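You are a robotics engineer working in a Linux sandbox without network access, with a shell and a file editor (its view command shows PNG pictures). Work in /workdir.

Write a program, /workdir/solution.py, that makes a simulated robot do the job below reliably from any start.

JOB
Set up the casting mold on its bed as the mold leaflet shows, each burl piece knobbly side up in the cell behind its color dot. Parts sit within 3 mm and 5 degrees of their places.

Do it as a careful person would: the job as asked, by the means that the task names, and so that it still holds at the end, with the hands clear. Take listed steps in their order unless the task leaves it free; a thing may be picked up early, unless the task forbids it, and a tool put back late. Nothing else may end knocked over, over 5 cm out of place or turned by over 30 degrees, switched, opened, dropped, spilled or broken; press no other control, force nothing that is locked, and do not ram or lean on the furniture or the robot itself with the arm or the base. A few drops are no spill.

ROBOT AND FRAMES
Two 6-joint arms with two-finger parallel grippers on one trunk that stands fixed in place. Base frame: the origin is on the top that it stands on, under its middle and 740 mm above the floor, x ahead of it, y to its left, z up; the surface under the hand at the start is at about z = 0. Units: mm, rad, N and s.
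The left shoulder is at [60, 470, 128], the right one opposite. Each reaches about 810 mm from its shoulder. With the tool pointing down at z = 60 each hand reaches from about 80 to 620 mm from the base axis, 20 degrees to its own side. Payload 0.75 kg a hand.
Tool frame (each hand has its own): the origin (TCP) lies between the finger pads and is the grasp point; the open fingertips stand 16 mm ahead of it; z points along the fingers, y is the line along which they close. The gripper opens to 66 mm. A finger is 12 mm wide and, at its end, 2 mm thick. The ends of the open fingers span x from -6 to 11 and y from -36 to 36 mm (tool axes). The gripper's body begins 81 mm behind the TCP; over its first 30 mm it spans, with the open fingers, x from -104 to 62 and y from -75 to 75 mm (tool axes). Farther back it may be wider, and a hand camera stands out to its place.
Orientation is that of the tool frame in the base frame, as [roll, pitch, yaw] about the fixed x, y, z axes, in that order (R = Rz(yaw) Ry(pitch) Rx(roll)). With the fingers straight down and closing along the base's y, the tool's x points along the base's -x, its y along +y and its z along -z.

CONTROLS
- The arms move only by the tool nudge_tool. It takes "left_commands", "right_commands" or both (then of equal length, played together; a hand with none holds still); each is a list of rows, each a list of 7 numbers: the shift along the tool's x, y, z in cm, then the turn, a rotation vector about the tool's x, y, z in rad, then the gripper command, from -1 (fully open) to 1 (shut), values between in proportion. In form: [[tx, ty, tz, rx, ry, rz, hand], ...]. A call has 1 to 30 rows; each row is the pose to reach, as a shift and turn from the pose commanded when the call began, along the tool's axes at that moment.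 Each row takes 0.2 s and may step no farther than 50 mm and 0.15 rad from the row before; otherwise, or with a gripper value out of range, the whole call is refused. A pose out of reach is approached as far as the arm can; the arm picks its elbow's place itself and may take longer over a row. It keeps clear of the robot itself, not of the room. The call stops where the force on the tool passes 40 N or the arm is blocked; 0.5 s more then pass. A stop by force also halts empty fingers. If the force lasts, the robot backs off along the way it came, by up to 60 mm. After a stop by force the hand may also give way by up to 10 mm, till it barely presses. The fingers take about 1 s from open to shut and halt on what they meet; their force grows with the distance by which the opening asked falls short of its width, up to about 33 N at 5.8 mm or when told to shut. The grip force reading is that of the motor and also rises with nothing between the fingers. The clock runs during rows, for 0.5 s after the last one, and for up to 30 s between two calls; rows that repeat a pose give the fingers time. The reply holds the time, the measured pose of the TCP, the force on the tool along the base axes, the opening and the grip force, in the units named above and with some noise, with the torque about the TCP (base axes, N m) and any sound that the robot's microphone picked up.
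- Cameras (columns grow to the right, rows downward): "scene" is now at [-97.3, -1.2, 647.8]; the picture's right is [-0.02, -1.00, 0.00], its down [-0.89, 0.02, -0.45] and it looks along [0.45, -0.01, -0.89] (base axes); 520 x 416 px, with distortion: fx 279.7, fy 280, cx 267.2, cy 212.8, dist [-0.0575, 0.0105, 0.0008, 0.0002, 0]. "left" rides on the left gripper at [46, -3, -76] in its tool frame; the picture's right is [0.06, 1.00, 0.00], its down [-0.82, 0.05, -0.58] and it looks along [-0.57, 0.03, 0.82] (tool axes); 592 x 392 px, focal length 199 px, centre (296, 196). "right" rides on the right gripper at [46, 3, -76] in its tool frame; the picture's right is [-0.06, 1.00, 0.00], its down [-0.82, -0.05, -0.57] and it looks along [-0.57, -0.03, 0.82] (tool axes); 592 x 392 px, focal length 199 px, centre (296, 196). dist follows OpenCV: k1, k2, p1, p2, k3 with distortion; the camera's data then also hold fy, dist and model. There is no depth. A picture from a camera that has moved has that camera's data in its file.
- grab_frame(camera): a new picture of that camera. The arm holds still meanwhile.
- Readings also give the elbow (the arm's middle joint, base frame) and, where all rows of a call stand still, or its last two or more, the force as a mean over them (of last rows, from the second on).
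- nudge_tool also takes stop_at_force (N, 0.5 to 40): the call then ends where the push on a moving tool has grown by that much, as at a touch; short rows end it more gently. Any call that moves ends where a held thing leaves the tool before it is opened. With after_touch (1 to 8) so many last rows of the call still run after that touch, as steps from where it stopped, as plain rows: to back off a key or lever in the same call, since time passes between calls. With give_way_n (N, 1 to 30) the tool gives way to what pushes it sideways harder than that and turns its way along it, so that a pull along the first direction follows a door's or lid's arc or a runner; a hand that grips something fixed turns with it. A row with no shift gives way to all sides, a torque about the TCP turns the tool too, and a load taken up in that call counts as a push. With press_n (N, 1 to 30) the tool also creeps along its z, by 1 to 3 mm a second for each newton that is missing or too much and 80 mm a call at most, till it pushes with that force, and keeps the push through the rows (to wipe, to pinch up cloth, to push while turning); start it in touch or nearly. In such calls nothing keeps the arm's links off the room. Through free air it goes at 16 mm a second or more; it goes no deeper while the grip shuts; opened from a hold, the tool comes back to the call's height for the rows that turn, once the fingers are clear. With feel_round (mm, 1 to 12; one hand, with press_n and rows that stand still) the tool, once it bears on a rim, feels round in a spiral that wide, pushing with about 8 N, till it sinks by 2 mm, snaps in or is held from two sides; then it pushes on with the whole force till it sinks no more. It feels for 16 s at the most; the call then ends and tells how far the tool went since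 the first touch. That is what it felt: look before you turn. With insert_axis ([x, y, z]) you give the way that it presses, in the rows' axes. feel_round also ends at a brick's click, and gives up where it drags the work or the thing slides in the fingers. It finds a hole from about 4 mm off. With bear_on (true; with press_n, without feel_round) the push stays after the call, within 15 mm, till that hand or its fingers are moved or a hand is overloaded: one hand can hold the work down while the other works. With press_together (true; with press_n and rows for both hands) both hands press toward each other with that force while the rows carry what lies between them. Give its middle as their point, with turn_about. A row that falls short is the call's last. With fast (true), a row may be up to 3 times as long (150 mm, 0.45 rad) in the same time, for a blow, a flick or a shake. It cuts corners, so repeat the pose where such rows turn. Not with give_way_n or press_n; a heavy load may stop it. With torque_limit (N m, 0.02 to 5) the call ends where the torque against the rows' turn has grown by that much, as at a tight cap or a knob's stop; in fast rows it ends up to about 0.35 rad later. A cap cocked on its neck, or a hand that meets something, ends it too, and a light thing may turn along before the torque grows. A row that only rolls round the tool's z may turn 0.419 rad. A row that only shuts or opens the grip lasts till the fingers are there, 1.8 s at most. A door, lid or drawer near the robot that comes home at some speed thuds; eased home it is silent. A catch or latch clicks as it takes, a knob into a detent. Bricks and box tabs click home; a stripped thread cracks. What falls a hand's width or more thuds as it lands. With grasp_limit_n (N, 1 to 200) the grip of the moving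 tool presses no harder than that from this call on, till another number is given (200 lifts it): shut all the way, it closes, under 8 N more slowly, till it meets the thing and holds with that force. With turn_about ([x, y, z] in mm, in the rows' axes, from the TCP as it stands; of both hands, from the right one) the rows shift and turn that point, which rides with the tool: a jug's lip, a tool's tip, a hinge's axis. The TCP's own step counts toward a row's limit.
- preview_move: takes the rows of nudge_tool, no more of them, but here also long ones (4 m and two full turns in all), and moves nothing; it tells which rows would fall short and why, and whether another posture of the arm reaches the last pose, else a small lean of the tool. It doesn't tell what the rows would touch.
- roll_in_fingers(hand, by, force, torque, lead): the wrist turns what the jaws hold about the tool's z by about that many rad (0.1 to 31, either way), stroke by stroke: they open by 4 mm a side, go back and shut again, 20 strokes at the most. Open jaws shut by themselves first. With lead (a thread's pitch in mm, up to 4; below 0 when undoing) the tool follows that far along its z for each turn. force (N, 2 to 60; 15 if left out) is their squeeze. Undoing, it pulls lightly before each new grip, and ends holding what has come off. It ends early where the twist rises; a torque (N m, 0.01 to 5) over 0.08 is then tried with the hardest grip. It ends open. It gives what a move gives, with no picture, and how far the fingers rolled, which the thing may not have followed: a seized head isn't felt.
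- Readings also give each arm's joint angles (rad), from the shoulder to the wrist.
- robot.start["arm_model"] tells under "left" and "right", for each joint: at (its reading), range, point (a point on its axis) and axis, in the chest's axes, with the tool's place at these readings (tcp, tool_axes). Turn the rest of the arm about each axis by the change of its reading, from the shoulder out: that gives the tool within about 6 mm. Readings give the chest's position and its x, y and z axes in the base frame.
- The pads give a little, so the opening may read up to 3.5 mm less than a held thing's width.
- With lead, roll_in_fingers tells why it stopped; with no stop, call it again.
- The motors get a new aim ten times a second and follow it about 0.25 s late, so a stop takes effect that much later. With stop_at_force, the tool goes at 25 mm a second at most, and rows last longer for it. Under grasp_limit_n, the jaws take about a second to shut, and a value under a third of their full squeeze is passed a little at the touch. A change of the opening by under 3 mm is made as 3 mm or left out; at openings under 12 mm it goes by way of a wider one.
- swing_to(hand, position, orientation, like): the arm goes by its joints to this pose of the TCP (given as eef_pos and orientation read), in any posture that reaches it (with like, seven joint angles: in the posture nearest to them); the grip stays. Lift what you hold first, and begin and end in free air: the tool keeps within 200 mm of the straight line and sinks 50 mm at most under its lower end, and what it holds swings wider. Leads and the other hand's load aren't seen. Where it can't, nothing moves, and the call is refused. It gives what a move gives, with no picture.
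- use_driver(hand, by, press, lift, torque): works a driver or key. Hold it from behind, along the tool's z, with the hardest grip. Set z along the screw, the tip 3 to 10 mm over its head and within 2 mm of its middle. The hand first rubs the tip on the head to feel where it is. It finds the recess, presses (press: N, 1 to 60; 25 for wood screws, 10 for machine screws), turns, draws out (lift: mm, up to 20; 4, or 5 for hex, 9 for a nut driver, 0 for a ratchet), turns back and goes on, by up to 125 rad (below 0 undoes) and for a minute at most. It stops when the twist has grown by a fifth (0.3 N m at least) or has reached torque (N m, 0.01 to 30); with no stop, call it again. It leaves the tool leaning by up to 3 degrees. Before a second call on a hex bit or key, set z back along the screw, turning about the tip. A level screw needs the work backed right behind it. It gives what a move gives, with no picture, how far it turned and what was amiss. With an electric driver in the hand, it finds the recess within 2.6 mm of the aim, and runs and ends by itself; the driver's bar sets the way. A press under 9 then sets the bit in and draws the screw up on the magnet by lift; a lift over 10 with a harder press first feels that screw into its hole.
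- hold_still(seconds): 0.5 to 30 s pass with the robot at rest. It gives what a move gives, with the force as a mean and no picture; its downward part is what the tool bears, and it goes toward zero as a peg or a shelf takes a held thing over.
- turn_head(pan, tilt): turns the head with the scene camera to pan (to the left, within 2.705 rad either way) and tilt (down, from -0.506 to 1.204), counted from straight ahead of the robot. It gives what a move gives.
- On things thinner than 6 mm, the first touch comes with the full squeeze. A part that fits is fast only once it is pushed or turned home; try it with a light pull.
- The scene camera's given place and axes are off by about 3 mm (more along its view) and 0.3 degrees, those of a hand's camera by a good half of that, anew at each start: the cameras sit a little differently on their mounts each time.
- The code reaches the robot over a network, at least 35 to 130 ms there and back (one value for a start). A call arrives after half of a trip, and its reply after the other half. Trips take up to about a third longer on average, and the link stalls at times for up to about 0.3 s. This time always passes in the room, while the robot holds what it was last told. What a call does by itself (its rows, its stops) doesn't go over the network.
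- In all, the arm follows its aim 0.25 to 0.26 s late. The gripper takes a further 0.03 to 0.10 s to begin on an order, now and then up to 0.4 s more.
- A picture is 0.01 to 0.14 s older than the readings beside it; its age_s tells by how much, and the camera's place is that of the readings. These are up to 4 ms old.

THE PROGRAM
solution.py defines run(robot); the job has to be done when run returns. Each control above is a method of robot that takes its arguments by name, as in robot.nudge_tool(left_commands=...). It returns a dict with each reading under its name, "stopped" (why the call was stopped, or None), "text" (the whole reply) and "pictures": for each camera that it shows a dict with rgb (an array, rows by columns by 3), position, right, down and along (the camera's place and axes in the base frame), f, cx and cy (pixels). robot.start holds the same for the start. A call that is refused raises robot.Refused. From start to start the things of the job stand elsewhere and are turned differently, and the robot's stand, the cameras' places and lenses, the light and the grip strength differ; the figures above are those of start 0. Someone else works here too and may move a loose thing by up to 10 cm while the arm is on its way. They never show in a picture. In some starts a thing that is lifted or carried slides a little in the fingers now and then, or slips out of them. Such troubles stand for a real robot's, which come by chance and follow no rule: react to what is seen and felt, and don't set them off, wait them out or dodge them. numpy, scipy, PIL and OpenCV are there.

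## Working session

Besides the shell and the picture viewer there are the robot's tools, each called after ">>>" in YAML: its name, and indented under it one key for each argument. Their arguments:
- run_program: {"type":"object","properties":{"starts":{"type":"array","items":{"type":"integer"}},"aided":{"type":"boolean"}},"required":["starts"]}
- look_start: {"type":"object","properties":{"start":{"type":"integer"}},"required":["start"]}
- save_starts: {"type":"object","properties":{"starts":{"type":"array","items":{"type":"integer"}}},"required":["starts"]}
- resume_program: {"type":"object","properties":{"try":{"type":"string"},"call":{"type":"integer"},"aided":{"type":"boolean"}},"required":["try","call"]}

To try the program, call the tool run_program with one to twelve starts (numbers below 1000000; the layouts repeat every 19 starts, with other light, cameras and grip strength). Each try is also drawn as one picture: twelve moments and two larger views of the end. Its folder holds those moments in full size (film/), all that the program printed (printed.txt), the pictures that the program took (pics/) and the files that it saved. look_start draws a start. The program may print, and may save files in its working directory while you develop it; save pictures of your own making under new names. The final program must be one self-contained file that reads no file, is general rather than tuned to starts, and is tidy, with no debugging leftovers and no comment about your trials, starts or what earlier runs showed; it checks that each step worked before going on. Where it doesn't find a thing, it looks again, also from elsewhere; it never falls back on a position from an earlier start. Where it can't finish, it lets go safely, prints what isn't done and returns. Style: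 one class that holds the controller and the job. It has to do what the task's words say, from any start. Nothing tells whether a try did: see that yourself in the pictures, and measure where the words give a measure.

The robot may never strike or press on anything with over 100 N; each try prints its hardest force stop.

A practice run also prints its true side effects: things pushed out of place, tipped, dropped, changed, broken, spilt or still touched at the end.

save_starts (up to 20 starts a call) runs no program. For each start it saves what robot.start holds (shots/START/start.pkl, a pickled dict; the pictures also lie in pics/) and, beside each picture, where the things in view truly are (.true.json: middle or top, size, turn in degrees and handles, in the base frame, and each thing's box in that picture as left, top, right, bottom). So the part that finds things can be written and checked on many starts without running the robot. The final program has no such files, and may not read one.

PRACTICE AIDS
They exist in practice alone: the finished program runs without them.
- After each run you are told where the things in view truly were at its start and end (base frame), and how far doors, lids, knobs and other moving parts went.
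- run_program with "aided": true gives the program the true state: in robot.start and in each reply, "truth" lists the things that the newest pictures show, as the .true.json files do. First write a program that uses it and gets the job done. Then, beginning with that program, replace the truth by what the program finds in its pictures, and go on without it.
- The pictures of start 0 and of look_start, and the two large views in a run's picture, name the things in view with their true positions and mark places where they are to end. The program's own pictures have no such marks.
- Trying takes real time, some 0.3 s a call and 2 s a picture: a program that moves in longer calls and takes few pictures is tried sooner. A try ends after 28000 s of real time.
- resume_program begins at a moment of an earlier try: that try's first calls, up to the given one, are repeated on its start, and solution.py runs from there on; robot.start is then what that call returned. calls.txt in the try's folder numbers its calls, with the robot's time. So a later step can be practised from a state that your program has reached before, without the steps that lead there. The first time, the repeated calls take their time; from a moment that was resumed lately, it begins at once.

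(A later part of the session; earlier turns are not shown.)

```bash
cd /workdir && wc -l src/*.py && cat build.sh && cat src/c_job.py
```

```text
  494 src/a_vision.py
   88 src/b_arm.py
 1053 src/c_job.py
 1635 total
#!/bin/bash
cd /workdir; cat src/a_vision.py src/b_arm.py src/c_job.py > mold.py
if [ "$1" = final ]; then cp mold.py solution.py; else (echo "import os; os.environ['OPENBLAS_NUM_THREADS']='1'"; cat mold.py hooks.py $1) > solution.py; fi
python -c "import solution" && wc -l mold.py


# ------------------------------------------------------------------ the job

LEAN = .17  # by how much a part is leant as it enters its seat
CELL_REACH = 13  # how deep the fingers may go between the walls, which yield a little
CELL_OPENING = 3.2  # and by how much they open there
TOUCH, PRESS = 2.5, 7  # the pushes (N) that tell a touch and that bring a part home
MOST_SPLAY = 3.5  # by how much the walls' tops may part
TURNS_AS_MM = np.array([1, 1, 1, 200, 200, 200])  # weighs a twist
PATIENCE = 16  # after so many troubles the job is given up

# How far below its top a standing part is gripped, and at which places along it.
GRIPS = {'wall': (26, (0, -38, 38)), 'divider': (21, (5,)), 'burl': (11, (0,)), 'yoke': (13, (12,))}


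def alike(shape, frame):
    """The poses of an upright shape that look the same as this one."""
    return [frame] if shape is WALL else [frame, frame @ turn(z=PI)]


def slides_at(seat, goal):
    """The seat's ways to slide in, along the x and y of a part at this pose."""
    return (seat.slides @ goal[:3, :2]).round()


def leaning(shape, slide):
    """The turn that dips the edge of a part that leads as it slides this way."""
    return turn(-LEAN * slide[1], 2 * slide[0] / shape.size[0])


class Trouble(Exception):
    """A step did not work."""


class MoldSetter:
    """The controller of both arms, and the job that they do."""

    def __init__(self, robot):
        self.robot = robot
        self.arms = [self.make_arm(name) for name in HANDS]
        self.note(robot.start)
        self.bed = None
        self.seats = []
        self.parts = [Record(shape=shape, pose=None, guesses=[], seat=None)
                      for shape in [WALL] * 2 + [DIVIDER] * 4 + BURLS + [YOKE] * 2]
        self.leaflets = []
        self.scene = None
        self.decoys = []
        self.troubles = 0

    # -------------------------------------------------------------- moving

    def make_arm(self, name):
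        start = self.robot.start
        reading = self.read_pose(start, name)
        shoulder = np.add(start['arm_model'][name]['point'][1], start['chest position'])
        return Record(name=name, shoulder=shoulder, command=reading, reading=reading,
                      errors=np.zeros(len(ARM_SIGMAS)), spread=np.diag(ARM_SIGMAS ** 2),
                      last_look=reading, lag=np.array([0, -.012, -.005, 0, 0, 0]),
                      heading=np.zeros(6), grip=-1.0, held=None, hold=None, width=0,
                      drags=[2], parked=False, learnt=False)

    @staticmethod
    def read_pose(reply, name):
        rotation = Rotation.from_euler('xyz', reply[name + '_orientation']).as_matrix()
        return pose(reply[name + '_eef_pos'], rotation)

    def note(self, reply):
        for arm in self.arms:
            arm.reading = self.read_pose(reply, arm.name)
            arm.tool = true_tool(arm, arm.reading)
            arm.gap = reply[arm.name + '_finger_gap']
            arm.push = reply[arm.name + '_wrist_force'][2]
            if arm.held:
                arm.held.pose = arm.tool @ arm.hold

    def play(self, arm, commands, **options):
        """Send the tool's command through these poses."""
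        path = [arm.command]
        for command in commands:
            start, step = path[-1], offset(command, path[-1])
            count = int(max(np.linalg.norm(step[:3]) / 48, np.linalg.norm(step[3:]) / .145)) + 1
            path += [motion(step * (k + 1) / count, start[:3, 3]) @ start for k in range(count)]
        for first in range(1, len(path), 30):
            steps = [offset(inverse(arm.command) @ command, np.eye(4))
                     for command in path[first:first + 30]]
            rows = [[*(step[:3] / 10).tolist(), *step[3:].tolist(), arm.grip] for step in steps]
            try:
                reply = self.robot.nudge_tool(**{arm.name + '_commands': rows}, **options)
            except self.robot.Refused as refusal:
                raise Trouble(f'a move was refused: {refusal}')
            arm.command = arm.command @ motion(steps[-1])
            self.note(reply)
            if 'out of reach' in reply['text']:
                arm.command = tool_pose(arm.shoulder, joint_angles(arm.shoulder, arm.reading) + arm.lag)
            if reply['stopped']:
                arm.command, arm.heading = arm.reading, np.zeros(6)
                raise Trouble(f'the {arm.name} arm stopped: {reply["stopped"]}')
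            if arm.held and arm.gap < arm.width - 4:
                raise Trouble(f'the {arm.held.shape.kind} has slipped out')

    @staticmethod
    def path(arm, start, goal, stride):
        """Poses along a straight line, with the wrist turning as its joints allow."""
        first, last = (joint_angles(arm.shoulder, end) for end in (start, goal))
        way = goal[:3, 3] - start[:3, 3]
        count = int(max(np.linalg.norm(way) / stride, np.abs(last - first).max() / .12)) + 1
        return [pose(start[:3, 3] + share * way,
                     tool_pose(arm.shoulder, first + share * (last - first))[:3, :3])
                for share in np.arange(1, count + 1) / count]

    def go(self, arm, goal, stride=30):
        """Move the tool through free air, allowing for the joints' sag and friction."""
        commands, previous = [], joint_angles(arm.shoulder, arm.reading)
        for waypoint in self.path(arm, arm.reading, reading_for(arm, goal), stride):
            angles = joint_angles(arm.shoulder, waypoint)
            moving = np.abs(angles - previous) > .12 * FRICTION_LAG + 3e-4
            arm.heading = np.where(moving, np.sign(angles - previous), arm.heading)
            commands.append(tool_pose(arm.shoulder, angles + arm.lag + FRICTION_LAG * arm.heading))
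            previous = angles
        arm.parked = False
        self.play(arm, commands)
        behind = joint_angles(arm.shoulder, arm.command) - joint_angles(arm.shoulder, arm.reading)
        arm.lag = np.clip(behind - FRICTION_LAG * arm.heading, -.07, .07)

    def creep(self, arm, *twists, pivot=(0, 0, 0)):
        """Add small twists to the command, one after the other, gently."""
        now, commands = joint_angles(arm.shoulder, arm.reading), []
        angles = joint_angles(arm.shoulder, arm.command)
        for twist in twists:
            goal = reading_for(arm, motion(twist, pivot) @ arm.tool)
            change = joint_angles(arm.shoulder, goal) - now
            count = 3 + int(np.abs(change).max() / .02)
            commands += [tool_pose(arm.shoulder, angles + change * (k + 1) / count)
                         for k in range(count)]
            angles = angles + change
        self.play(arm, commands + commands[-1:] * 2)

    def reach(self, arm, goal, within=1.5, tries=5, stride=30):
        """Go to a pose in free air and correct till the tool is there."""
        for _ in range(tries):
            self.go(arm, goal, stride)
            miss = offset(goal, arm.tool)
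            if np.linalg.norm(miss * (1, 1, .6, 100, 100, 100)) < within:
                return
        if np.linalg.norm(miss[:3]) > within + 4:
            raise Trouble(f'the {arm.name} arm does not get to its goal')

    @staticmethod
    def outline(arm):
        """Points on the hand and on what it holds, in the tool's frame."""
        held = [carry(arm.hold, arm.held.shape.corners)] if arm.held else []
        return np.vstack([hand_points(arm.gap), *held])

    def lowest(self, arm, tool):
        return carry(tool, self.outline(arm))[:, 2].min()

    def rise(self, arm):
        """Straight up, till everything on the table is passed over."""
        missing = TRAVEL_HEIGHT - self.lowest(arm, arm.tool)
        if missing > 12:
            self.go(arm, raised(arm.tool, missing), stride=12)

    def cross(self, arm, goal):
        """Up and across to a pose, or to over it, by a way that keeps off the leaflets."""
        self.rise(arm)
        goal = raised(goal, max(TRAVEL_HEIGHT - self.lowest(arm, goal), 0))
        points = self.outline(arm)
        enough = min(30, *(self.room(carry(end, points)) - 3 for end in (arm.tool, goal)))
        direct = self.path(arm, arm.tool, goal, 20)
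        routes = [[goal]] + [[shift(x) @ direct[int(share * len(direct))], goal]
                             for x in (-40, 40, -80, 80, -120, -160) for share in (.5, .25, .75)]

        def room_along(route):
            return min(enough, *(self.room(carry(tool, points))
                                 for start, end in zip([arm.tool] + route, route)
                                 for tool in self.path(arm, start, end, 20)))
        if room_along(routes[0]) < enough:
            routes = [max(routes, key=room_along)]
        for waypoint in routes[0]:
            self.go(arm, waypoint)

    def travel(self, arm, goal, within=3):
        """Up, across and down to a pose, with the other arm out of the way."""
        for other in self.arms:
            if other is not arm and not other.held:
                self.park(other)
        across = offset(goal, arm.tool)
        if np.hypot(*across[:2]) > 12 or np.linalg.norm(across[3:]) > .2:
            self.cross(arm, goal)
        self.reach(arm, goal, within, stride=15)

    def park(self, arm):
        if not arm.parked:
            self.cross(arm, shift(240, 500 * np.sign(arm.shoulder[1]), 170) @ DOWN)
            arm.parked = True

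    def set_gap(self, arm, gap):
        grip = float(np.clip(1 - gap / (FULL_GAP / 2), -1, 1))
        if abs(grip - arm.grip) > .01:
            arm.grip = grip
            self.play(arm, [arm.command] * 2)

    # -------------------------------------------------------------- seeing

    def bodies(self):
        return [self.bed] + [part for part in self.parts if part.pose is not None]

    def floor_at(self, spots):
        """The height of what a thing would stand on at these spots."""
        local = np.abs(carry(inverse(self.bed.pose), spots) - BED.middle)
        return np.where((local[:, :2] < BED.size[:2] / 2).all(1), BED_TOP, 0)

    def on_bed(self, frame):
        return self.floor_at(frame[None, :3, 3])[0] > 0

    def scene_view(self, pan=0):
        self.robot.turn_head(pan=pan, tilt=1.05)
        return make_view(self.robot.grab_frame(camera='scene')['pictures']['scene'])

    def survey(self):
        """Find the bed, the leaflets and the loose parts with the scene camera."""
        for arm in self.arms:
            self.park(arm)
        self.scene = self.scene_view()
        self.leaflets = find_leaflets(self.scene)[1]
        for pan in (0, .3, -.3):
            found = find_bed(self.scene_view(pan) if pan else self.scene)
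            if found is not None or self.bed:
                break
        else:
            raise Trouble('the bed is not in sight')
        if not self.bed or (found is not None
                            and np.abs(offset(found, self.bed.pose) * TURNS_AS_MM).max() > 12):
            self.set_bed(found)
        for part in self.parts:
            if part.seat is None:
                part.pose = None
        self.spot_missing(self.scene)

    def set_bed(self, found):
        """Begin anew with the bed at this pose; what is seated on it has moved along."""
        seats = self.make_seats(found)
        for old, new in zip(self.seats, seats):
            if old.part:
                old.part.pose = found @ inverse(self.bed.pose) @ old.part.pose
                new.part, old.part.seat = old.part, new
        self.bed, self.seats = Record(shape=BED, pose=found), seats
        for arm in self.arms:
            arm.learnt = False

    def spot_missing(self, view):
        """Look for the parts whose places are not known, in what nothing else explains."""
        taken = find_leaflets(view)[0] | (view.clear < .5)
        for body in self.decoys + self.bodies()[1:]:
            taken |= cv2.dilate(silhouette(view, body), np.ones((3, 3)))
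        for x, y, radius, _ in BED.dots:
            (dot,), (depth,) = project(view, carry(self.bed.pose, [(x, y, BED_TOP)]))
            cv2.circle(taken, np.int32(dot.clip(-5e3, 5e3).round()).tolist(),
                       int(radius * view.focal[0] / max(depth, 50)), 1, -1)
        for part in self.parts:
            if part.pose is None:
                self.spot(part, view, paint_map(view, part.shape.colour) * (1 - taken))
                if part.pose is not None:
                    taken |= cv2.dilate(silhouette(view, part), np.ones((3, 3)))

    def spot(self, part, view, paint):
        """Find a loose part roughly by its top, with a guess for each way that it may rest there."""
        shape, seeds = part.shape, seeds_in(view, paint)
        wood = cv2.blur(hue_map(view, WOOD), (17, 17)) * (shape is DIVIDER)

        def floor(spots):
            racked = sample(wood, project(view, spots * (1, 1, 0))[0][None])[0] > .2
            return np.maximum(self.floor_at(spots), RACK_FLOOR * racked)

        def matches(among):
            found = [search_top(view, paint, among, shape, rest, floor)
                     for rest in (UPRIGHT, LYING, ON_END)[:2 + (shape.kind == 'burl')]]
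            return sorted(found, key=lambda match: -match.score - .15 * stands(match.pose))
        best = matches(seeds)[0] if len(seeds) else None
        if best and best.score > .2:
            spots = at_height(view, seeds, 30)
            near = np.linalg.norm(spots - spots[best.seed], axis=1) < 25
            prior = spread((5, 5, .01, 1e-4, 1e-4, 4 / shape.size[0]))
            part.guesses = [self.fit_part(view, part, match.pose, prior).pose
                            for match in matches(seeds[near])]
            part.pose = part.guesses[0]

    @staticmethod
    def make_seats(bed):
        """The places of the parts in the leaflet's order, each with its depth and its ways to slide in.

        Walls slide outward, which leaves the dividers the most room.
        """
        def seat(name, shape, x, y, z, yaw, depth, slides=((1, 0), (-1, 0))):
            return Record(name=name, shape=shape, part=None, depth=depth,
                          slides=slides @ bed[:3, :2].T, pose=bed @ shift(x, y, z) @ turn(z=yaw))
        top = GROOVE_FLOOR + WALL_HEIGHT
        notch = GROOVE_FLOOR + NOTCH_FLOOR
        walls = [seat(f'{name} wall', WALL, 0, side * WALL_Y, GROOVE_FLOOR, yaw,
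                      BED_TOP - GROOVE_FLOOR, [(1, side)])
                 for name, side, yaw in (('near', -1, 0), ('far', 1, PI))]
        dividers = [seat(f'divider {k + 1}', DIVIDER, x, 0, BED_TOP, PI / 2, top - BED_TOP)
                    for k, x in enumerate(SLOT_X)]
        burls = [seat(f'{name} burl piece', shape, x, 0, BED_TOP, PI / 2, top - BED_TOP, [(0, 0)])
< truncated lines 316-737 >
..."One step of a frame that rides on the tool: sideways toward the goal, and down."""
        now = arm.tool @ hold
        error = offset(goal, now)
        step = .7 * error * (np.abs(error) > (.3, .3, 0, .008, .008, .003))
        step[2] = -sink
        self.creep(arm, step, pivot=now[:3, 3])

    @staticmethod
    def load(arm):
        """How much harder the arm pushes down than it takes to sink through free air."""
        return arm.push - np.median(arm.drags[-7:])

    def descend(self, arm, hold, goal, height, stride=2):
        """Steer a frame on the tool down to a height over the goal. False if it meets something."""
        for _ in range(50):
            left = offset(arm.tool @ hold, goal)[2] - height
            if left < .6:
                return True
            if self.load(arm) > PRESS:
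                break
            before = arm.tool[2, 3]
            self.steer(arm, hold, goal, min(left, stride))
            if before - arm.tool[2, 3] > .6 * stride:
                arm.drags.append(arm.push)
        return False

    def settle(self, arm, force):
        """Lower the held part the last bit, till it bears on something with this force."""
        for _ in range(14):
            if self.load(arm) < force:
                self.creep(arm, (0, 0, -1, 0, 0, 0))

    def aim(self, seat, goal):
        """Where a part has to go, given where the walls stand in their grooves."""
        if seat.shape is WALL:
            return goal @ shift(y=-.5)
        walls = [wall.part.pose for wall in self.seats[:2]]
        x = carry(inverse(self.bed.pose), goal[:3, 3])[0]
        near, far = carry(walls[0], (x, 0, 44)), carry(walls[1], (-x, 0, 44))
        across = carry(inverse(goal), far)[:2] - carry(inverse(goal), near)[:2]
        middle = np.r_[(near + far)[:2] / 2, goal[2, 3]]
        return pose(middle, goal[:3, :3]) @ turn(z=np.arctan(across[1] / across[0]))

    def measure_walls(self, view):
        for seat in self.seats[:2]:
            if seat.part:
                prior = spread((.3, .3, .15, .004, .001, .002), seat.pose)
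                fit = self.fit_part(view, seat.part, seat.part.pose, prior)
                if fit.matched > 40 and fit.share > .5:
                    seat.part.pose = fit.pose

    def splay(self, view):
        """By how much the tops of the two walls are pushed apart."""
        total = 0
        for seat in self.seats[:2]:
            priors = [spread((.3, .3, .15, tilt, .001, .002), seat.pose) for tilt in (.004, .06)]
            fit = self.fit_twice(view, seat.part, seat.part.pose, priors, pivot=seat.pose[:3, 3])
            total -= carry(inverse(seat.part.pose) @ fit.pose, (0, 0, WALL_HEIGHT))[1]
        return total

    def sight(self, arm):
        """Measure the held part and the walls in one picture."""
        view = self.look(arm)
        self.measure_walls(view)
        return self.measure_held(arm, view) and view.agreement

    def tap_along(self, arm, edge, rim, slide, beyond):
        """Tap a leaning part along the rim that it bears on, till it is in line or sinks.

        Friction holds it while it bears, and also while it is pushed against a side. So it is
        moved between taps, and along each axis only as far as needed.
        """
        def error():
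            return offset(np.eye(4), inverse(rim) @ arm.tool @ edge)

        def in_base(twist):
            return np.kron(np.eye(2), rim[:3, :3]) @ twist
        first, asked = error()[:2], np.zeros(2)
        for _ in range(14):
            self.settle(arm, TOUCH)
            way = error()
            spare = asked - (first - way[:2])
            due = (way[:2] * slide + beyond > .2) & (spare * slide < 5)
            if way[2] > 3 or not (due * slide).any():
                break
            step = np.where(slide, due * slide, .6 * way[:2] * (np.abs(spare) < 3))
            asked += step
            self.creep(arm, (0, 0, self.load(arm) / 3 + 2, 0, 0, 0),
                       in_base(np.r_[step, 0, 0, 0, .6 * way[5]]), np.zeros(6),
                       (0, 0, -2, 0, 0, 0), pivot=rim[:3, 3])
        self.creep(arm, in_base(np.r_[np.clip(spare, -1.5, 1.5) - spare, 0, 0, 0, 0]))

    def feel_in(self, arm, seat, nominal, beyond, aside):
        """Lean the held part so that a lower edge dips into its seat; line it up and right it."""
        leg = YOKE_LEG if seat.shape is YOKE else 0
        slide = min(slides_at(seat, nominal), key=lambda slide: np.linalg.norm(
            wrist_of(arm.shoulder, nominal @ leaning(seat.shape, slide) @ inverse(arm.hold))))

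        def edge():
            return arm.hold @ shift(z=leg)

        def rim():
            return raised(self.aim(seat, nominal), seat.depth + leg) @ shift(aside * (not slide[0]))

        def entry():
            return rim() @ shift(*-1.8 * slide) @ leaning(seat.shape, slide)
        self.travel(arm, raised(entry(), leg + 30) @ inverse(edge()))
        self.sight(arm)
        self.reach(arm, raised(entry(), leg + 22) @ inverse(edge()), within=2.5)
        self.descend(arm, edge(), entry(), leg + 12)
        if not self.sight(arm) or not self.descend(arm, edge(), entry(), 1.5, stride=1.5):
            return False
        self.tap_along(arm, edge(), rim(), slide, beyond)
        for share in (.6, .3, 0, 0):
            self.steer(arm, edge(), rim() @ shift(*.3 * slide) @ leaning(seat.shape, share * slide),
                       np.clip((PRESS - self.load(arm)) / 3, 0, 1.8))
        if offset(rim(), arm.tool @ edge())[2] < 3.5:
            self.settle(arm, PRESS)
        return offset(rim(), arm.tool @ edge())[2] > 3

    def bring_home(self, arm, seat, nominal):
        """Lower a part that has entered its seat. A divider beside its slots pushes the walls apart."""
        if seat.shape is DIVIDER:
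            self.descend(arm, arm.hold, self.aim(seat, nominal), seat.depth - 13, stride=3)
            if self.splay(self.look(arm)) > MOST_SPLAY:
                return False
        for _ in range(3):
            goal = self.aim(seat, nominal)
            self.descend(arm, arm.hold, goal, 2, stride=3)
            self.settle(arm, 2 * TOUCH)
            if offset(arm.held.pose, goal)[2] < 1.7:
                return True
            self.creep(arm, (0, 0, self.load(arm) / 3 + 1, 0, 0, 0))
            self.sight(arm)
        return False

    def insert(self, arm, seat, nominal):
        """Bring the held part into its seat, varying the aim a little from try to try."""
        for aim in ((0, 0), (.4, 0), (0, .9), (0, -.9), (.8, 0), (-.3, 0), (.4, 1.5), (.4, -1.5)):
            if self.feel_in(arm, seat, nominal, *aim) and self.bring_home(arm, seat, nominal):
                return self.let_go(arm, 7 if seat.shape is YOKE else 14)
            self.withdraw(arm, nominal[2, 3] + seat.depth + 4 + YOKE_LEG * (seat.shape is YOKE))
            self.go(arm, raised(arm.tool, 30), stride=8)
        raise Trouble(f'the {seat.name} does not go in')

    def withdraw(self, arm, height):
        """Draw the held part straight up till its foot is at this height, without side pressure."""
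        track = arm.held.pose
        for _ in range(25):
            if arm.held.pose[2, 3] < height:
                self.steer(arm, arm.hold, track, -3)

    def lay_in(self, arm, seat, nominal):
        """Lower a burl piece into its cell.

        The fingers do not fit far down beside it. So they let it sink the last bit between them,
        take it again by its top, and set it down in the middle.
        """
        part = arm.held
        self.travel(arm, raised(nominal, seat.depth + 22) @ inverse(arm.hold))
        self.sight(arm)
        goal = self.aim(seat, nominal)
        self.reach(arm, raised(goal, seat.depth + 14) @ inverse(arm.hold), within=2.5)
        self.descend(arm, arm.hold, goal, seat.depth + 7)
        self.sight(arm)
        tips = carry(inverse(arm.hold), (0, 0, FINGERTIP))[2]
        self.descend(arm, arm.hold, goal, max(seat.depth - CELL_REACH - tips, .5))
        left = offset(part.pose, goal)[2]
        if left > seat.depth - 15:
            raise Trouble(f'the {seat.name} does not go in')
        if left > 2:
            arm.held = None
            self.set_gap(arm, arm.width + CELL_OPENING)
            self.set_gap(arm, 0)
            if arm.gap > arm.width - 2:
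                arm.held, arm.hold = part, inverse(arm.tool) @ raised(part.pose, -left)
                self.withdraw(arm, goal[2, 3] + 6)
                self.sight(arm)
                self.descend(arm, arm.hold, goal, .5, stride=1.5)
        self.let_go(arm, CELL_OPENING)

    def stand_down(self, arm, spot):
        """Set the held part on the table."""
        self.travel(arm, raised(spot, 30) @ inverse(arm.hold))
        self.measure_held(arm, self.look(arm))
        self.reach(arm, raised(spot, 15) @ inverse(arm.hold), within=2.5)
        self.descend(arm, arm.hold, spot, 3, stride=3)
        self.settle(arm, TOUCH)
        part = arm.held
        self.let_go(arm, 14)
        part.pose = pose(part.pose[:3, 3] * (1, 1, 0) + (0, 0, spot[2, 3]), spot[:3, :3])

    def is_seated(self, view, part, seat):
        """Whether the picture shows the part in this seat; if so, its pose is updated."""
        goal = min(alike(part.shape, seat.pose), key=lambda goal: np.abs(goal - part.pose).sum())
        burl = part.shape.kind == 'burl'
        sigmas = ([(2, 2, .1, .002, .002, .04), (3, 3, 4, .1, .1, .04)] if burl else
                  [(.7, .7, .2, .005, .003, .01), (1.5, 1.5, 3, .03, .02, .02)])
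        fit = self.fit_twice(view, part, goal, [spread(each, goal) for each in sigmas])
        error = offset(fit.pose, goal)
        trial = Record(shape=part.shape, pose=fit.pose)
        if burl:
            others = [body for body in self.bodies() if body is not part]
            seated = hue_share(view, trial, others) > .6 and error[2] < 8 and tilt_of(fit.pose) < .2
        else:
            seated = (fit.share > .5 and fit.matched > 15 and np.linalg.norm(error[:3]) < 2.5
                      and np.linalg.norm(error[3:]) < .07)
        if seated:
            part.pose = fit.pose
        return seated

    # -------------------------------------------------------------- the job, step by step

    def loose(self, shape):
        """The loose parts of a shape whose places are known; if some are on the bed, only these."""
        parts = [part for part in self.parts
                 if part.shape is shape and part.seat is None and part.pose is not None]
        return [part for part in parts if self.on_bed(part.pose)] or parts

    def confirm(self, arm, part, seat):
        """Look at a part from one or two places, and count it as seated if it is."""
        here = arm.tool
        for spot in (self.beside(arm, here), here)[::-1 if part.shape.kind == 'burl' else 1]:
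            view = self.look_from(arm, spot, 8)
            if self.is_seated(view, part, seat) and (part.shape is not DIVIDER
                                                     or self.splay(view) < MOST_SPLAY):
                seat.part, part.seat = part, seat
                return True
        return False

    def advance(self, seats):
        """Bring a part into one of these seats, or one step nearer to that."""
        shape = seats[0].shape
        if not self.loose(shape):
            self.search(shape)
        plan = self.plan(self.loose(shape), seats)
        self.inspect(plan)
        part = plan.part
        for seat in seats:
            if np.linalg.norm(offset(part.pose, seat.pose)[:3]) < 8 and self.confirm(plan.arm, part, seat):
                return
        plan = self.plan([part], seats)
        arm, seat = plan.arm, plan.seat
        self.take(arm, part, plan.grasp)
        if seat:
            (self.lay_in if shape.kind == 'burl' else self.insert)(arm, seat, plan.goal)
            if not self.confirm(arm, part, seat):
                raise Trouble(f'the {seat.name} is not in its seat')
        elif plan.goal is not None:
            self.stand_down(arm, plan.goal)
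        elif rest_of(DOWN @ arm.hold) is UPRIGHT or abs(arm.gap + 1 - plan.grasp.width) > 4:
            self.put_aside(arm)
            self.survey()
        else:
            self.put_aside(self.hand_over(arm))

    def check_mold(self):
        """Look the mold over. A part that no view shows in its seat counts as loose again."""
        doubtful = [seat for seat in self.seats if seat.part]
        for spot, arm in product(((-20, 50, 125, 0, 0), (10, 0, 125, -60, 10)), self.arms):
            if doubtful:
                view = self.look_from(arm, self.viewpoint(arm, *spot), 15)
                doubtful = [seat for seat in doubtful if not self.is_seated(view, seat.part, seat)]
        for seat in doubtful:
            seat.part.seat = seat.part = None
        if doubtful:
            raise Trouble('out of place: ' + ', '.join(seat.name for seat in doubtful))

    def free_hands(self):
        """Draw empty hands away from whatever they are at, and set down what is still held."""
        for arm in self.arms:
            if arm.held and arm.gap < arm.width - 4:
                arm.held = None
            if not arm.held and not arm.parked:
                self.back_off(arm, min(max(arm.gap + 4, 20), FULL_GAP))
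        for arm in self.arms:
            if arm.held:
                self.withdraw(arm, GROOVE_FLOOR + WALL_HEIGHT)
                self.put_aside(arm)

    def work(self):
        """Take stock, and do what is left of the job in the leaflet's order."""
        if self.troubles:
            self.free_hands()
        self.survey()
        for arm in self.arms[::-1]:
            if not arm.learnt:
                self.learn_arm(arm)
        self.check_mold()
        for _ in range(4 * len(self.seats)):
            empty = [seat for seat in self.seats if seat.part is None]
            if not empty:
                return self.check_mold()
            self.advance([seat for seat in empty if seat.shape is empty[0].shape])
        raise Trouble('the job does not get on')

    def run(self):
        while self.troubles < PATIENCE:
            try:
                self.work()
                break
            except Trouble as trouble:
                print('Trouble:', trouble)
                self.troubles += 1
        self.finish()

    def finish(self):
        """Let go safely, take the hands away and tell what is not done."""
        for _ in range(3):
            try:
                if self.troubles == PATIENCE:
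                    self.free_hands()
                for arm in self.arms:
                    self.park(arm)
                break
            except Trouble as trouble:
                print('Trouble:', trouble)
        missing = [seat.name for seat in self.seats if seat.part is None]
        if missing or not self.seats:
            print('Not done:', ', '.join(missing) or 'the whole mold')
        else:
            print('The mold is set up.')


def run(robot):
    MoldSetter(robot).run()
```

```bash
cd /workdir && sed -n 312,740p src/c_job.py
```

```text
    def look(self, arm):
        """Take a picture with a hand's camera, and calibrate the arm on the mold in it."""
        view = make_view(self.robot.grab_frame(camera=arm.name)['pictures'][arm.name])
        mask_fingers(view, arm.gap)
        kept = np.exp(-np.linalg.norm(offset(arm.reading, arm.last_look) * TURNS_AS_MM)
                      / 150 - .02)
        arm.last_look = arm.reading
        arm.errors[LOCAL] *= kept
        arm.spread[LOCAL] *= kept
        arm.spread[:, LOCAL] *= kept
        arm.spread[LOCAL, LOCAL] += np.diag(ARM_SIGMAS[LOCAL] ** 2) * (1 - kept ** 2)
        self.place_camera(arm, view)
        view.agreement = self.calibrate(arm, view)
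        return view

    @staticmethod
    def place_camera(arm, view):
        view.camera = true_camera(arm, arm.reading)
        arm.tool = true_tool(arm, arm.reading)
        if arm.held:
            arm.held.pose = arm.tool @ arm.hold

    def calibrate(self, arm, view):
        """Update the arm's errors from the bed and the seated parts, as a Kalman filter does."""
        nudges = np.diag(ARM_SIGMAS * .01)
        gain = np.array([offset(true_camera(arm, arm.reading, arm.errors + nudge), view.camera)
                         for nudge in nudges]).T / np.diag(nudges)
        prior = gain @ arm.spread @ gain.T
        fixed = [self.bed] + [p for p in self.parts if p.seat and p.shape.kind in ('wall', 'divider')]
        fit = align(view, fixed, self.bodies(), view.camera[:3, 3], prior, noise=1)
        if fit.matched < 50 or fit.share < .5:
            return 0
        blend = arm.spread @ gain.T @ np.linalg.inv(prior)
        arm.errors = arm.errors - blend @ fit.twist
        arm.spread = arm.spread - blend @ (prior - fit.spread) @ blend.T
        self.place_camera(arm, view)
        return fit.share

    def fit_part(self, view, part, guess, prior, pivot=None, blind=False):
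        """The pose near the guess at which the part fits the picture best."""
        trial = Record(shape=part.shape, pose=guess)
        if part.shape.kind == 'burl':
            view = stencil(view, part.shape)
        pivot = carry(guess, part.shape.middle) if pivot is None else pivot
        others = [body for body in self.bodies() if body is not part]
        fit = align(view, [trial], [trial] + others, pivot, prior, blind=blind)
        fit.pose = motion(fit.twist, pivot) @ guess
        return fit

    def fit_twice(self, view, part, guess, priors, **options):
        """Fit with a tight prior and with a wide one, which counts only if it is clearly better."""
        tight, wide = (self.fit_part(view, part, guess, prior, **options) for prior in priors)
        return wide if wide.matched > 1.08 * tight.matched + 3 else tight

    def measure_held(self, arm, view):
        """Update the held part's pose in the tool. It can slide down and swing between the pads."""
        part = arm.held
        view = Record(**{**vars(view), 'clear': np.ones_like(view.clear)})
        level = np.cross(arm.tool[:3, 1], (0, 0, 1))
        level /= np.linalg.norm(level)
        pads = pose(rotation=np.c_[level, arm.tool[:3, 1], np.cross(level, arm.tool[:3, 1])])
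        swing = .006 if part.shape.kind == 'burl' else .06
        priors = (spread((.5, .2, .4, .002, .006, .003), pads),
                  spread((1.5, .2, 5, .002, swing, .003), pads))
        fit = self.fit_twice(view, part, part.pose, priors, pivot=arm.tool[:3, 3],
                             blind=part.shape.kind in ('divider', 'yoke'))
        if fit.share > .3:
            part.pose, arm.hold = fit.pose, inverse(arm.tool) @ fit.pose
        return fit.share > .3

    def suppositions(self, part):
        """Ever wilder sets of poses that a loose part may have, each with the sigmas to fit by."""
        shape, guesses = part.shape, part.guesses or [part.pose]
        level = []
        for guess in guesses:
            rolls = (0,) if shape is DIVIDER else range(4) if abs(guess[2, 0]) > .7 else (0, 2)
            level += [guess @ about_middle(shape, turn(x=roll * PI / 2) @ turn(z=yaw))
                      for roll in rolls for yaw in ((0, PI) if shape is WALL else (0,))]
        yaw = 7 / shape.size[0]
        yield level, (6, 6, .2, .003, .003, yaw)
        sightline = self.scene.camera[:3, 3] - part.pose[:3, 3]
        heights = (0, 12, 40) if self.on_bed(part.pose) else (0, 12)
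        yield ([pose(sightline * height / sightline[2]) @ guess
                for guess in level for height in heights], (7, 7, 5, .1, .1, yaw))
        yield ([guess @ about_middle(shape, turn(x=roll))
                for guess in guesses for roll in (-1, -.5, .5, 1)], (9, 9, 7, .15, .15, yaw))

    def identify(self, view, part):
        """Measure how a loose part rests, starting from its guesses. True if it is in the picture."""
        def merit(fit):
            return fit.matched * (1 - .1 * (fit.pose[2, 2] < -.7)) - fit.expected / 2
        best = None
        good, poor = (.65, .4) if part.shape.kind == 'burl' else (.8, .5)
        for guesses, sigmas in self.suppositions(part):
            fit = max((self.fit_part(view, part, guess, spread(sigmas)) for guess in guesses), key=merit)
            if best is None or merit(fit) > max(merit(best), 0) + .1 * best.matched + 5:
                best = fit
            if best.share > good and best.matched > 60:
                break
        if best.share < poor or best.matched < 15:
            return False
        part.pose, part.guesses = best.pose, []
        if part.shape is DIVIDER and part.pose[2, 2] < 0:
            part.pose = part.pose @ about_middle(DIVIDER, turn(x=PI))
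        return True

    # -------------------------------------------------------------- planning

    @staticmethod
    def grasps(shape, rest, shared):
        """Ways to hold a resting part from above: the tool's pose in its frame, the width, a cost.

        A shared grasp leaves room for the other hand.
        """
        depth, places = GRIPS[shape.kind]
        placed = resting(shape, rest)
        ends = carry(placed, shape.boxes[0].T if shape is YOKE else shape.corners)
        size = np.ptp(ends, axis=0)
        tips = inverse(placed) @ shift(*ends.mean(0)[:2], ends[:, 2].max() - min(depth, size[2] - 2.5))
        grasps = []
        for quarter in range(4):
            length, width = np.roll(size[:2], quarter)
            if width > (50 if shared else 60):
                continue
            aside = min(.28 * length, 26)
            for lean, place in product(np.radians((0, 10, 20, 30, -12, -24)),
                                       (aside, -aside) if shared else places):
                tool = (tips @ turn(z=quarter * PI / 2) @ shift(x=-place) @ turn(y=-lean)
                        @ DOWN @ shift(z=-FINGERTIP))
                grasps.append(Record(tool=tool, width=width, opening=min(width + 24, FULL_GAP),
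                                     cost=(12 if lean < 0 else 5) * abs(lean) + abs(place) / 12))
        return grasps

    @staticmethod
    def grasping(part, grasp):
        """The tool's pose for a grasp. It follows the part's tilt only so far."""
        tool = part.pose @ grasp.tool
        axis = np.cross(part.pose[:3, :3] @ rest_of(part.pose)[2, :3], (0, 0, 1))
        righting = axis * max(tilt_of(part.pose) - .3, 0) / (np.linalg.norm(axis) + 1e-9)
        return motion(np.r_[0, 0, 0, righting], carry(tool, (0, 0, FINGERTIP / 2))) @ tool

    def strain(self, arm, tool):
        """The cost of working at this pose and of hovering over it."""
        cost = 0
        for each in (tool, raised(tool, 75)):
            angles = joint_angles(arm.shoulder, each)
            stretch = np.linalg.norm(wrist_of(arm.shoulder, each))
            if stretch > 588 or (angles < JOINT_LOW).any() or (angles > JOINT_HIGH).any():
                return np.inf
            cost += max(stretch - 500, 0) ** 2 / 800 + max(280 - stretch, 0) ** 2 / 400
        return cost

    def room(self, points):
        """The least distance from these points to the camera's pole and the leaflets."""
        least = np.hypot(points[:, 0], points[:, 1]).min() - 35
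        for first, last in self.leaflets:
            length = np.linalg.norm(last - first)
            along = (last - first) / length
            ahead = np.array([-along[1], along[0]]) * np.sign(-along[1])
            before = .33 * points[:, 2] - (points[:, :2] - first) @ ahead
            beside = np.abs((points[:, :2] - (first + last) / 2) @ along) - length / 2
            least = min(least, np.maximum(before, beside).min())
        return least

    def crowding(self, tool, gap, part):
        """The cost of how near the hand comes to other things at this pose."""
        points = carry(tool, hand_points(gap))
        low = points[points[:, 2] < max(90, points[:, 2].min() + 1)]
        near = min([distances(low, body).min() for body in self.bodies() if body is not part
                    and np.linalg.norm(body.pose[:3, 3] - tool[:3, 3]) < 230] + [low[:, 2].min()])
        room = self.room(points)
        if near < 0 or room < 8:
            return np.inf
        return 60 / (near + 2) + max(35 - room, 0) ** 2 / 30

    def costs(self, part, tools, gaps):
        """For each arm, the cost of working on the part at each of these poses and openings."""
        costs = np.array([[self.strain(arm, tool) for tool in tools] for arm in self.arms])
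        for k in np.flatnonzero(np.isfinite(costs).any(0)):
            costs[:, k] += self.crowding(tools[k], gaps[k], part)
        return costs

    def pick_costs(self, part, grasps, frame):
        """A trouble may have come from the grasp, so after troubles others get their chance."""
        chance = np.random.default_rng(self.troubles).uniform(0, min(2 * self.troubles, 12), len(grasps))
        there = Record(pose=frame)
        return chance + [grasp.cost for grasp in grasps] + self.costs(
            part, [self.grasping(there, grasp) for grasp in grasps], [grasp.opening for grasp in grasps])

    def put_costs(self, part, grasps, frame):
        return self.costs(part, [frame @ grasp.tool for grasp in grasps], [grasp.width for grasp in grasps])

    def seat_costs(self, part, grasps, seat, goal):
        costs = self.put_costs(part, grasps, raised(goal, 12 * (seat.shape.kind == 'burl')))
        entering = [[min(self.strain(arm, goal @ leaning(seat.shape, slide) @ grasp.tool)
                         for slide in slides_at(seat, goal)) for grasp in grasps] for arm in self.arms]
        return costs + np.minimum(entering, 100) / 3

    def cheapest(self, plans, grasps):
        """Of plans that are given as costs, part, seat and goal, the best one, with its arm and grasp."""
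        costs, part, seat, goal = min(plans, key=lambda plan: plan[0].min())
        if not np.isfinite(costs.min()):
            raise Trouble(f'there is no way to move the {part.shape.kind}')
        hand, index = np.unravel_index(costs.argmin(), costs.shape)
        return Record(arm=self.arms[hand], grasp=grasps[index], part=part, seat=seat, goal=goal,
                      cost=costs.min())

    def plan(self, parts, seats):
        """The cheapest way to bring one of these parts to one of these seats, or nearer to it."""
        standing = [part for part in parts if stands(part.pose)]
        if not standing:
            part = parts[self.troubles % len(parts)]
            grasps = self.grasps(part.shape, rest_of(part.pose), shared=True)
            return self.cheapest([(self.pick_costs(part, grasps, part.pose), part, None, None)], grasps)
        grasps = self.grasps(seats[0].shape, UPRIGHT, shared=False)
        picks = [(self.pick_costs(part, grasps, part.pose), part) for part in standing]
        handiest_pick, handiest = min(picks, key=lambda item: item[0].min())
        puts = [(self.seat_costs(handiest, grasps, seat, goal), seat, goal)
                for seat in seats for goal in alike(seat.shape, seat.pose)]
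        plans = [(pick + put, part, seat, goal) for pick, part in picks for put, seat, goal in puts]
        if min(costs.min() for costs, *_ in plans) > 70:
            best_put = np.min([put for put, *_ in puts], axis=0)
            for spot in self.free_spots(handiest, UPRIGHT, 24):
                costs = handiest_pick + self.put_costs(handiest, grasps, spot)
                if np.isfinite(costs.min()):
                    onward = (self.pick_costs(handiest, grasps, spot) + best_put).min()
                    plans.append((costs + onward + 10, handiest, None, spot))
        return self.cheapest(plans, grasps)

    def free_spots(self, part, rest, count):
        """Poses for the resting part on bare mat, first those that both arms reach best."""
        bare = np.float32(np.linalg.norm(hue(self.scene.image) - hue(MAT), axis=2) < .2)
        half = np.abs(rest[:2, :3]) @ part.shape.size / 2 + 14
        patch = np.array([(x, y, 0) for x in np.linspace(-half[0], half[0], 13)
                          for y in np.linspace(-half[1], half[1], 7)])
        others = [body for body in self.bodies() if body is not part]
        draws = np.random.default_rng(self.troubles).uniform((90, -350, 0), (480, 350, 2 * PI), (2000, 3))
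        spots = []
        for x, y, yaw in sorted(draws, key=lambda draw: np.hypot(draw[0] - 60, 470 + abs(draw[1]))):
            points = carry(shift(x, y) @ turn(z=yaw), patch)
            if (len(spots) < count and self.room(points) > 35
                    and sample(bare, project(self.scene, points)[0][None]).mean() > .93
                    and all(distances(points + (0, 0, 5), body).min() > 0 for body in others)):
                spots.append(shift(x, y) @ turn(z=yaw) @ resting(part.shape, rest))
        return spots

    def meeting(self, giver, taker):
        """The best pose of the held part for a hand-over, and the grasp of the hand that takes it.

        The hands meet in a V, and the taking one comes from what is to be the part's top.
        """
        part, side = giver.held, np.sign(giver.shoulder[1])
        giving = inverse(giver.hold)
        choices = [(np.inf, None, None)]
        for grasp in self.grasps(part.shape, UPRIGHT if abs(giving[2, 2]) < .7 else LYING, shared=True):
            hands = ((giver, giving, hand_points(giver.gap)), (taker, grasp.tool, hand_points(FULL_GAP)))
            apart = cdist(*(carry(tool, points) for _, tool, points in hands)).min()
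            if apart < 8:
                continue
            axes = Rotation.align_vectors([(0, -side, -1), (0, side, -1)],
                                          [giving[:3, 2], grasp.tool[:3, 2]])[0].as_matrix()
            for x, y, yaw in product((190, 250, 310), (-170, 0, 170), (-.5, 0, .5)):
                frame = shift(x, y, 150) @ turn(z=yaw) @ pose(-axes @ part.shape.middle, axes)
                cost = 200 / apart + grasp.cost + 4 * abs(yaw) + 5 * self.on_bed(frame)
                cost += sum(self.strain(arm, frame @ tool) + self.crowding(frame @ tool, FULL_GAP, part)
                            for arm, tool, _ in hands)
                choices.append((cost, frame, grasp))
        _, frame, grasp = min(choices, key=lambda choice: choice[0])
        if grasp is None:
            raise Trouble(f'there is no way to hand the {part.shape.kind} over')
        return frame, grasp

    # -------------------------------------------------------------- handling

    def viewpoint(self, arm, x, y, z, yaw, lean):
        """A pose over the bed, on the arm's side of it, drawn back till the arm has room."""
        side = np.sign(arm.shoulder[1])
        tool = (pose(self.bed.pose[:3, 3] + (x, side * y, z)) @ turn(z=side * np.radians(yaw))
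                @ turn(y=-np.radians(lean)) @ DOWN)
        for _ in range(40):
            if self.room(carry(tool, hand_points(FULL_GAP))) < 35 and tool[0, 3] > 150:
                tool = shift(x=-6) @ tool
            elif np.linalg.norm(wrist_of(arm.shoulder, tool)) > 555:
                tool = shift(y=6 * side) @ tool
        return tool

    def learn_arm(self, arm):
        """Calibrate an arm on views of the bed from several poses."""
        views = [(-30, 120, 200, 0, 0), (0, 110, 130, -70, 15), (-50, 40, 130, 0, 0),
                 (-30, 70, 150, 50, 0), (-60, 20, 170, 0, 15)]
        self.set_gap(arm, FULL_GAP)
        for first in range(3):
            arm.errors, arm.spread = np.zeros(len(ARM_SIGMAS)), np.diag(ARM_SIGMAS ** 2)
            shares = []
            for spot in np.roll(views, first, axis=0):
                self.travel(arm, self.viewpoint(arm, *spot), within=15)
                shares.append(self.look(arm).agreement)
            if sorted(shares)[1] > .55:
                arm.learnt = True
                return
        raise Trouble(f'the {arm.name} camera does not see the bed')

    def look_from(self, arm, goal, within):
        self.travel(arm, goal, within)
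        self.set_gap(arm, FULL_GAP)
        return self.look(arm)

    def search(self, shape):
        """Look for a missing part from elsewhere: with the head turned, then with the hands."""
        def views():
            for pan in (.45, -.45):
                yield self.scene_view(pan)
            for arm, aside in product(self.arms, (40, 200, 330)):
                yield self.look_from(arm, self.viewpoint(arm, -20, aside, 210, 0, 0), 15)
        for view in views():
            self.spot_missing(view)
            if self.loose(shape):
                return
        self.decoys = []
        raise Trouble(f'no loose {shape.kind} is in sight')

    def inspect(self, plan):
        """Hover over the plan's part and measure it, from a second place if need be."""
        arm, part = plan.arm, plan.part
        hover = raised(self.grasping(part, plan.grasp), 55)
        if self.identify(self.look_from(arm, hover, 5), part):
            return
        if not self.identify(self.look_from(arm, self.beside(arm, hover), 5), part):
            self.decoys.append(Record(shape=part.shape, pose=part.pose))
            raise Trouble(f'the {part.shape.kind} is not where it was seen')

    def beside(self, arm, tool):
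        """A pose a little higher and to the roomier side, for a slanting view."""
        def ease(side):
            return min(self.room(carry(side, hand_points(FULL_GAP))), 40) - self.strain(arm, side)
        return max((raised(tool @ shift(y=y), 15) for y in (-40, 40)), key=ease)

    def take(self, arm, part, grasp):
        """Lower the fingers round the part, shut them and lift it."""
        before = self.grasping(part, grasp)
        above = carry(part.pose, part.shape.corners)[:, 2].max() - carry(before, (0, 0, FINGERTIP))[2] + 10
        found = self.identify(self.look_from(arm, raised(before, above + 8), 3), part)
        if not stands(part.pose):
            grasp = min(self.grasps(part.shape, rest_of(part.pose), shared=True),
                        key=lambda each: np.abs(offset(self.grasping(part, each), before) * TURNS_AS_MM).sum())
        goal = self.grasping(part, grasp)
        if not found or np.linalg.norm(offset(goal, before)[3:]) > .3:
            raise Trouble(f'the {part.shape.kind} is not as it was seen')
        self.set_gap(arm, grasp.opening)
        self.reach(arm, raised(goal, above + 4), within=2.5)
        if not self.descend(arm, np.eye(4), goal, 0, stride=4):
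            if offset(arm.tool, goal)[2] > (above - 10) / 2:
                raise Trouble(f'the fingers met something at the {part.shape.kind}')
            self.creep(arm, (0, 0, self.load(arm) / 3, 0, 0, 0))
        self.grip(arm, part, part.pose, grasp)
        self.go(arm, raised(arm.tool, 14), stride=4)
        self.rise(arm)

    def grip(self, arm, part, frame, grasp):
        """Shut the fingers on the part at this pose. A tilted part may wedge at any width."""
        self.set_gap(arm, 0)
        if abs(arm.gap + 1 - grasp.width) > 4 and (arm.gap < 5 or tilt_of(frame) < .3):
            raise Trouble(f'the fingers missed the {part.shape.kind}')
        # The pads centre and square the part; it keeps its place in their plane.
        planned = inverse(grasp.tool)
        slip = offset(inverse(arm.tool) @ frame, planned) * (1, 0, 1, 0, 1, 0)
        arm.held, arm.hold, arm.width = part, motion(slip, planned[:3, 3]) @ planned, arm.gap

    def back_off(self, arm, gap):
        """Open the fingers and draw them back along their length."""
        arm.held = None
        self.set_gap(arm, gap)
        self.go(arm, arm.tool @ shift(z=-50), stride=6)

    def hand_over(self, giver):
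        """Pass a fallen part to the other hand, which then holds it a quarter turn more upright."""
        part = giver.held
        taker, = (arm for arm in self.arms if arm is not giver)
        frame, grasp = self.meeting(giver, taker)
        self.travel(giver, frame @ inverse(giver.hold), within=6)
        frame = part.pose
        for back, doubt in ((70, 1), (45, .5)):
            view = self.look_from(taker, frame @ grasp.tool @ shift(z=-back), 4)
            fit = self.fit_part(view, part, frame, spread(doubt * np.array([5, 5, 5, .05, .05, .05])))
            if fit.share < .35:
                raise Trouble(f'the {part.shape.kind} is not seen in the other hand')
            frame = fit.pose
        self.reach(taker, frame @ grasp.tool @ shift(z=-35), within=3)
        self.reach(taker, frame @ grasp.tool, within=3, tries=2, stride=6)
        self.grip(taker, part, frame, grasp)
        self.back_off(giver, FULL_GAP)
        return taker

    def put_aside(self, arm):
        """Set the held part on a free spot, in the way that it rests best under the hand."""
        part = arm.held
        spots = self.free_spots(part, rest_of(DOWN @ arm.hold), 80)
        costs = [self.strain(arm, spot @ inverse(arm.hold)) + rank / 8
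                 + self.crowding(raised(spot, 4) @ inverse(arm.hold), arm.gap + 14, part)
                 for rank, spot in enumerate(spots)]
        if not np.isfinite(costs).any():
            raise Trouble(f'there is no free spot for the {part.shape.kind}')
        self.stand_down(arm, spots[np.argmin(costs)])

    def let_go(self, arm, margin):
        """Open the fingers a little and draw them straight up."""
        arm.held = None
        self.set_gap(arm, min(arm.gap + margin, FULL_GAP))
        track = arm.tool
        for _ in range(12):
            if arm.tool[2, 3] < track[2, 3] + 16:
                self.steer(arm, np.eye(4), track, -4)
        self.go(arm, raised(arm.tool, 14), stride=6)
        self.go(arm, raised(arm.tool, 15))

    def steer(self, arm, hold, goal, sink):
        """One step of a frame that rides on the tool: sideways toward the goal, and down."""
        now = arm.tool @ hold
        error = offset(goal, now)
        step = .7 * error * (np.abs(error) > (.3, .3, 0, .008, .008, .003))
        step[2] = -sink
        self.creep(arm, step, pivot=now[:3, 3])

    @staticmethod
    def load(arm):
        """How much harder the arm pushes down than it takes to sink through free air."""
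        return arm.push - np.median(arm.drags[-7:])

    def descend(self, arm, hold, goal, height, stride=2):
```

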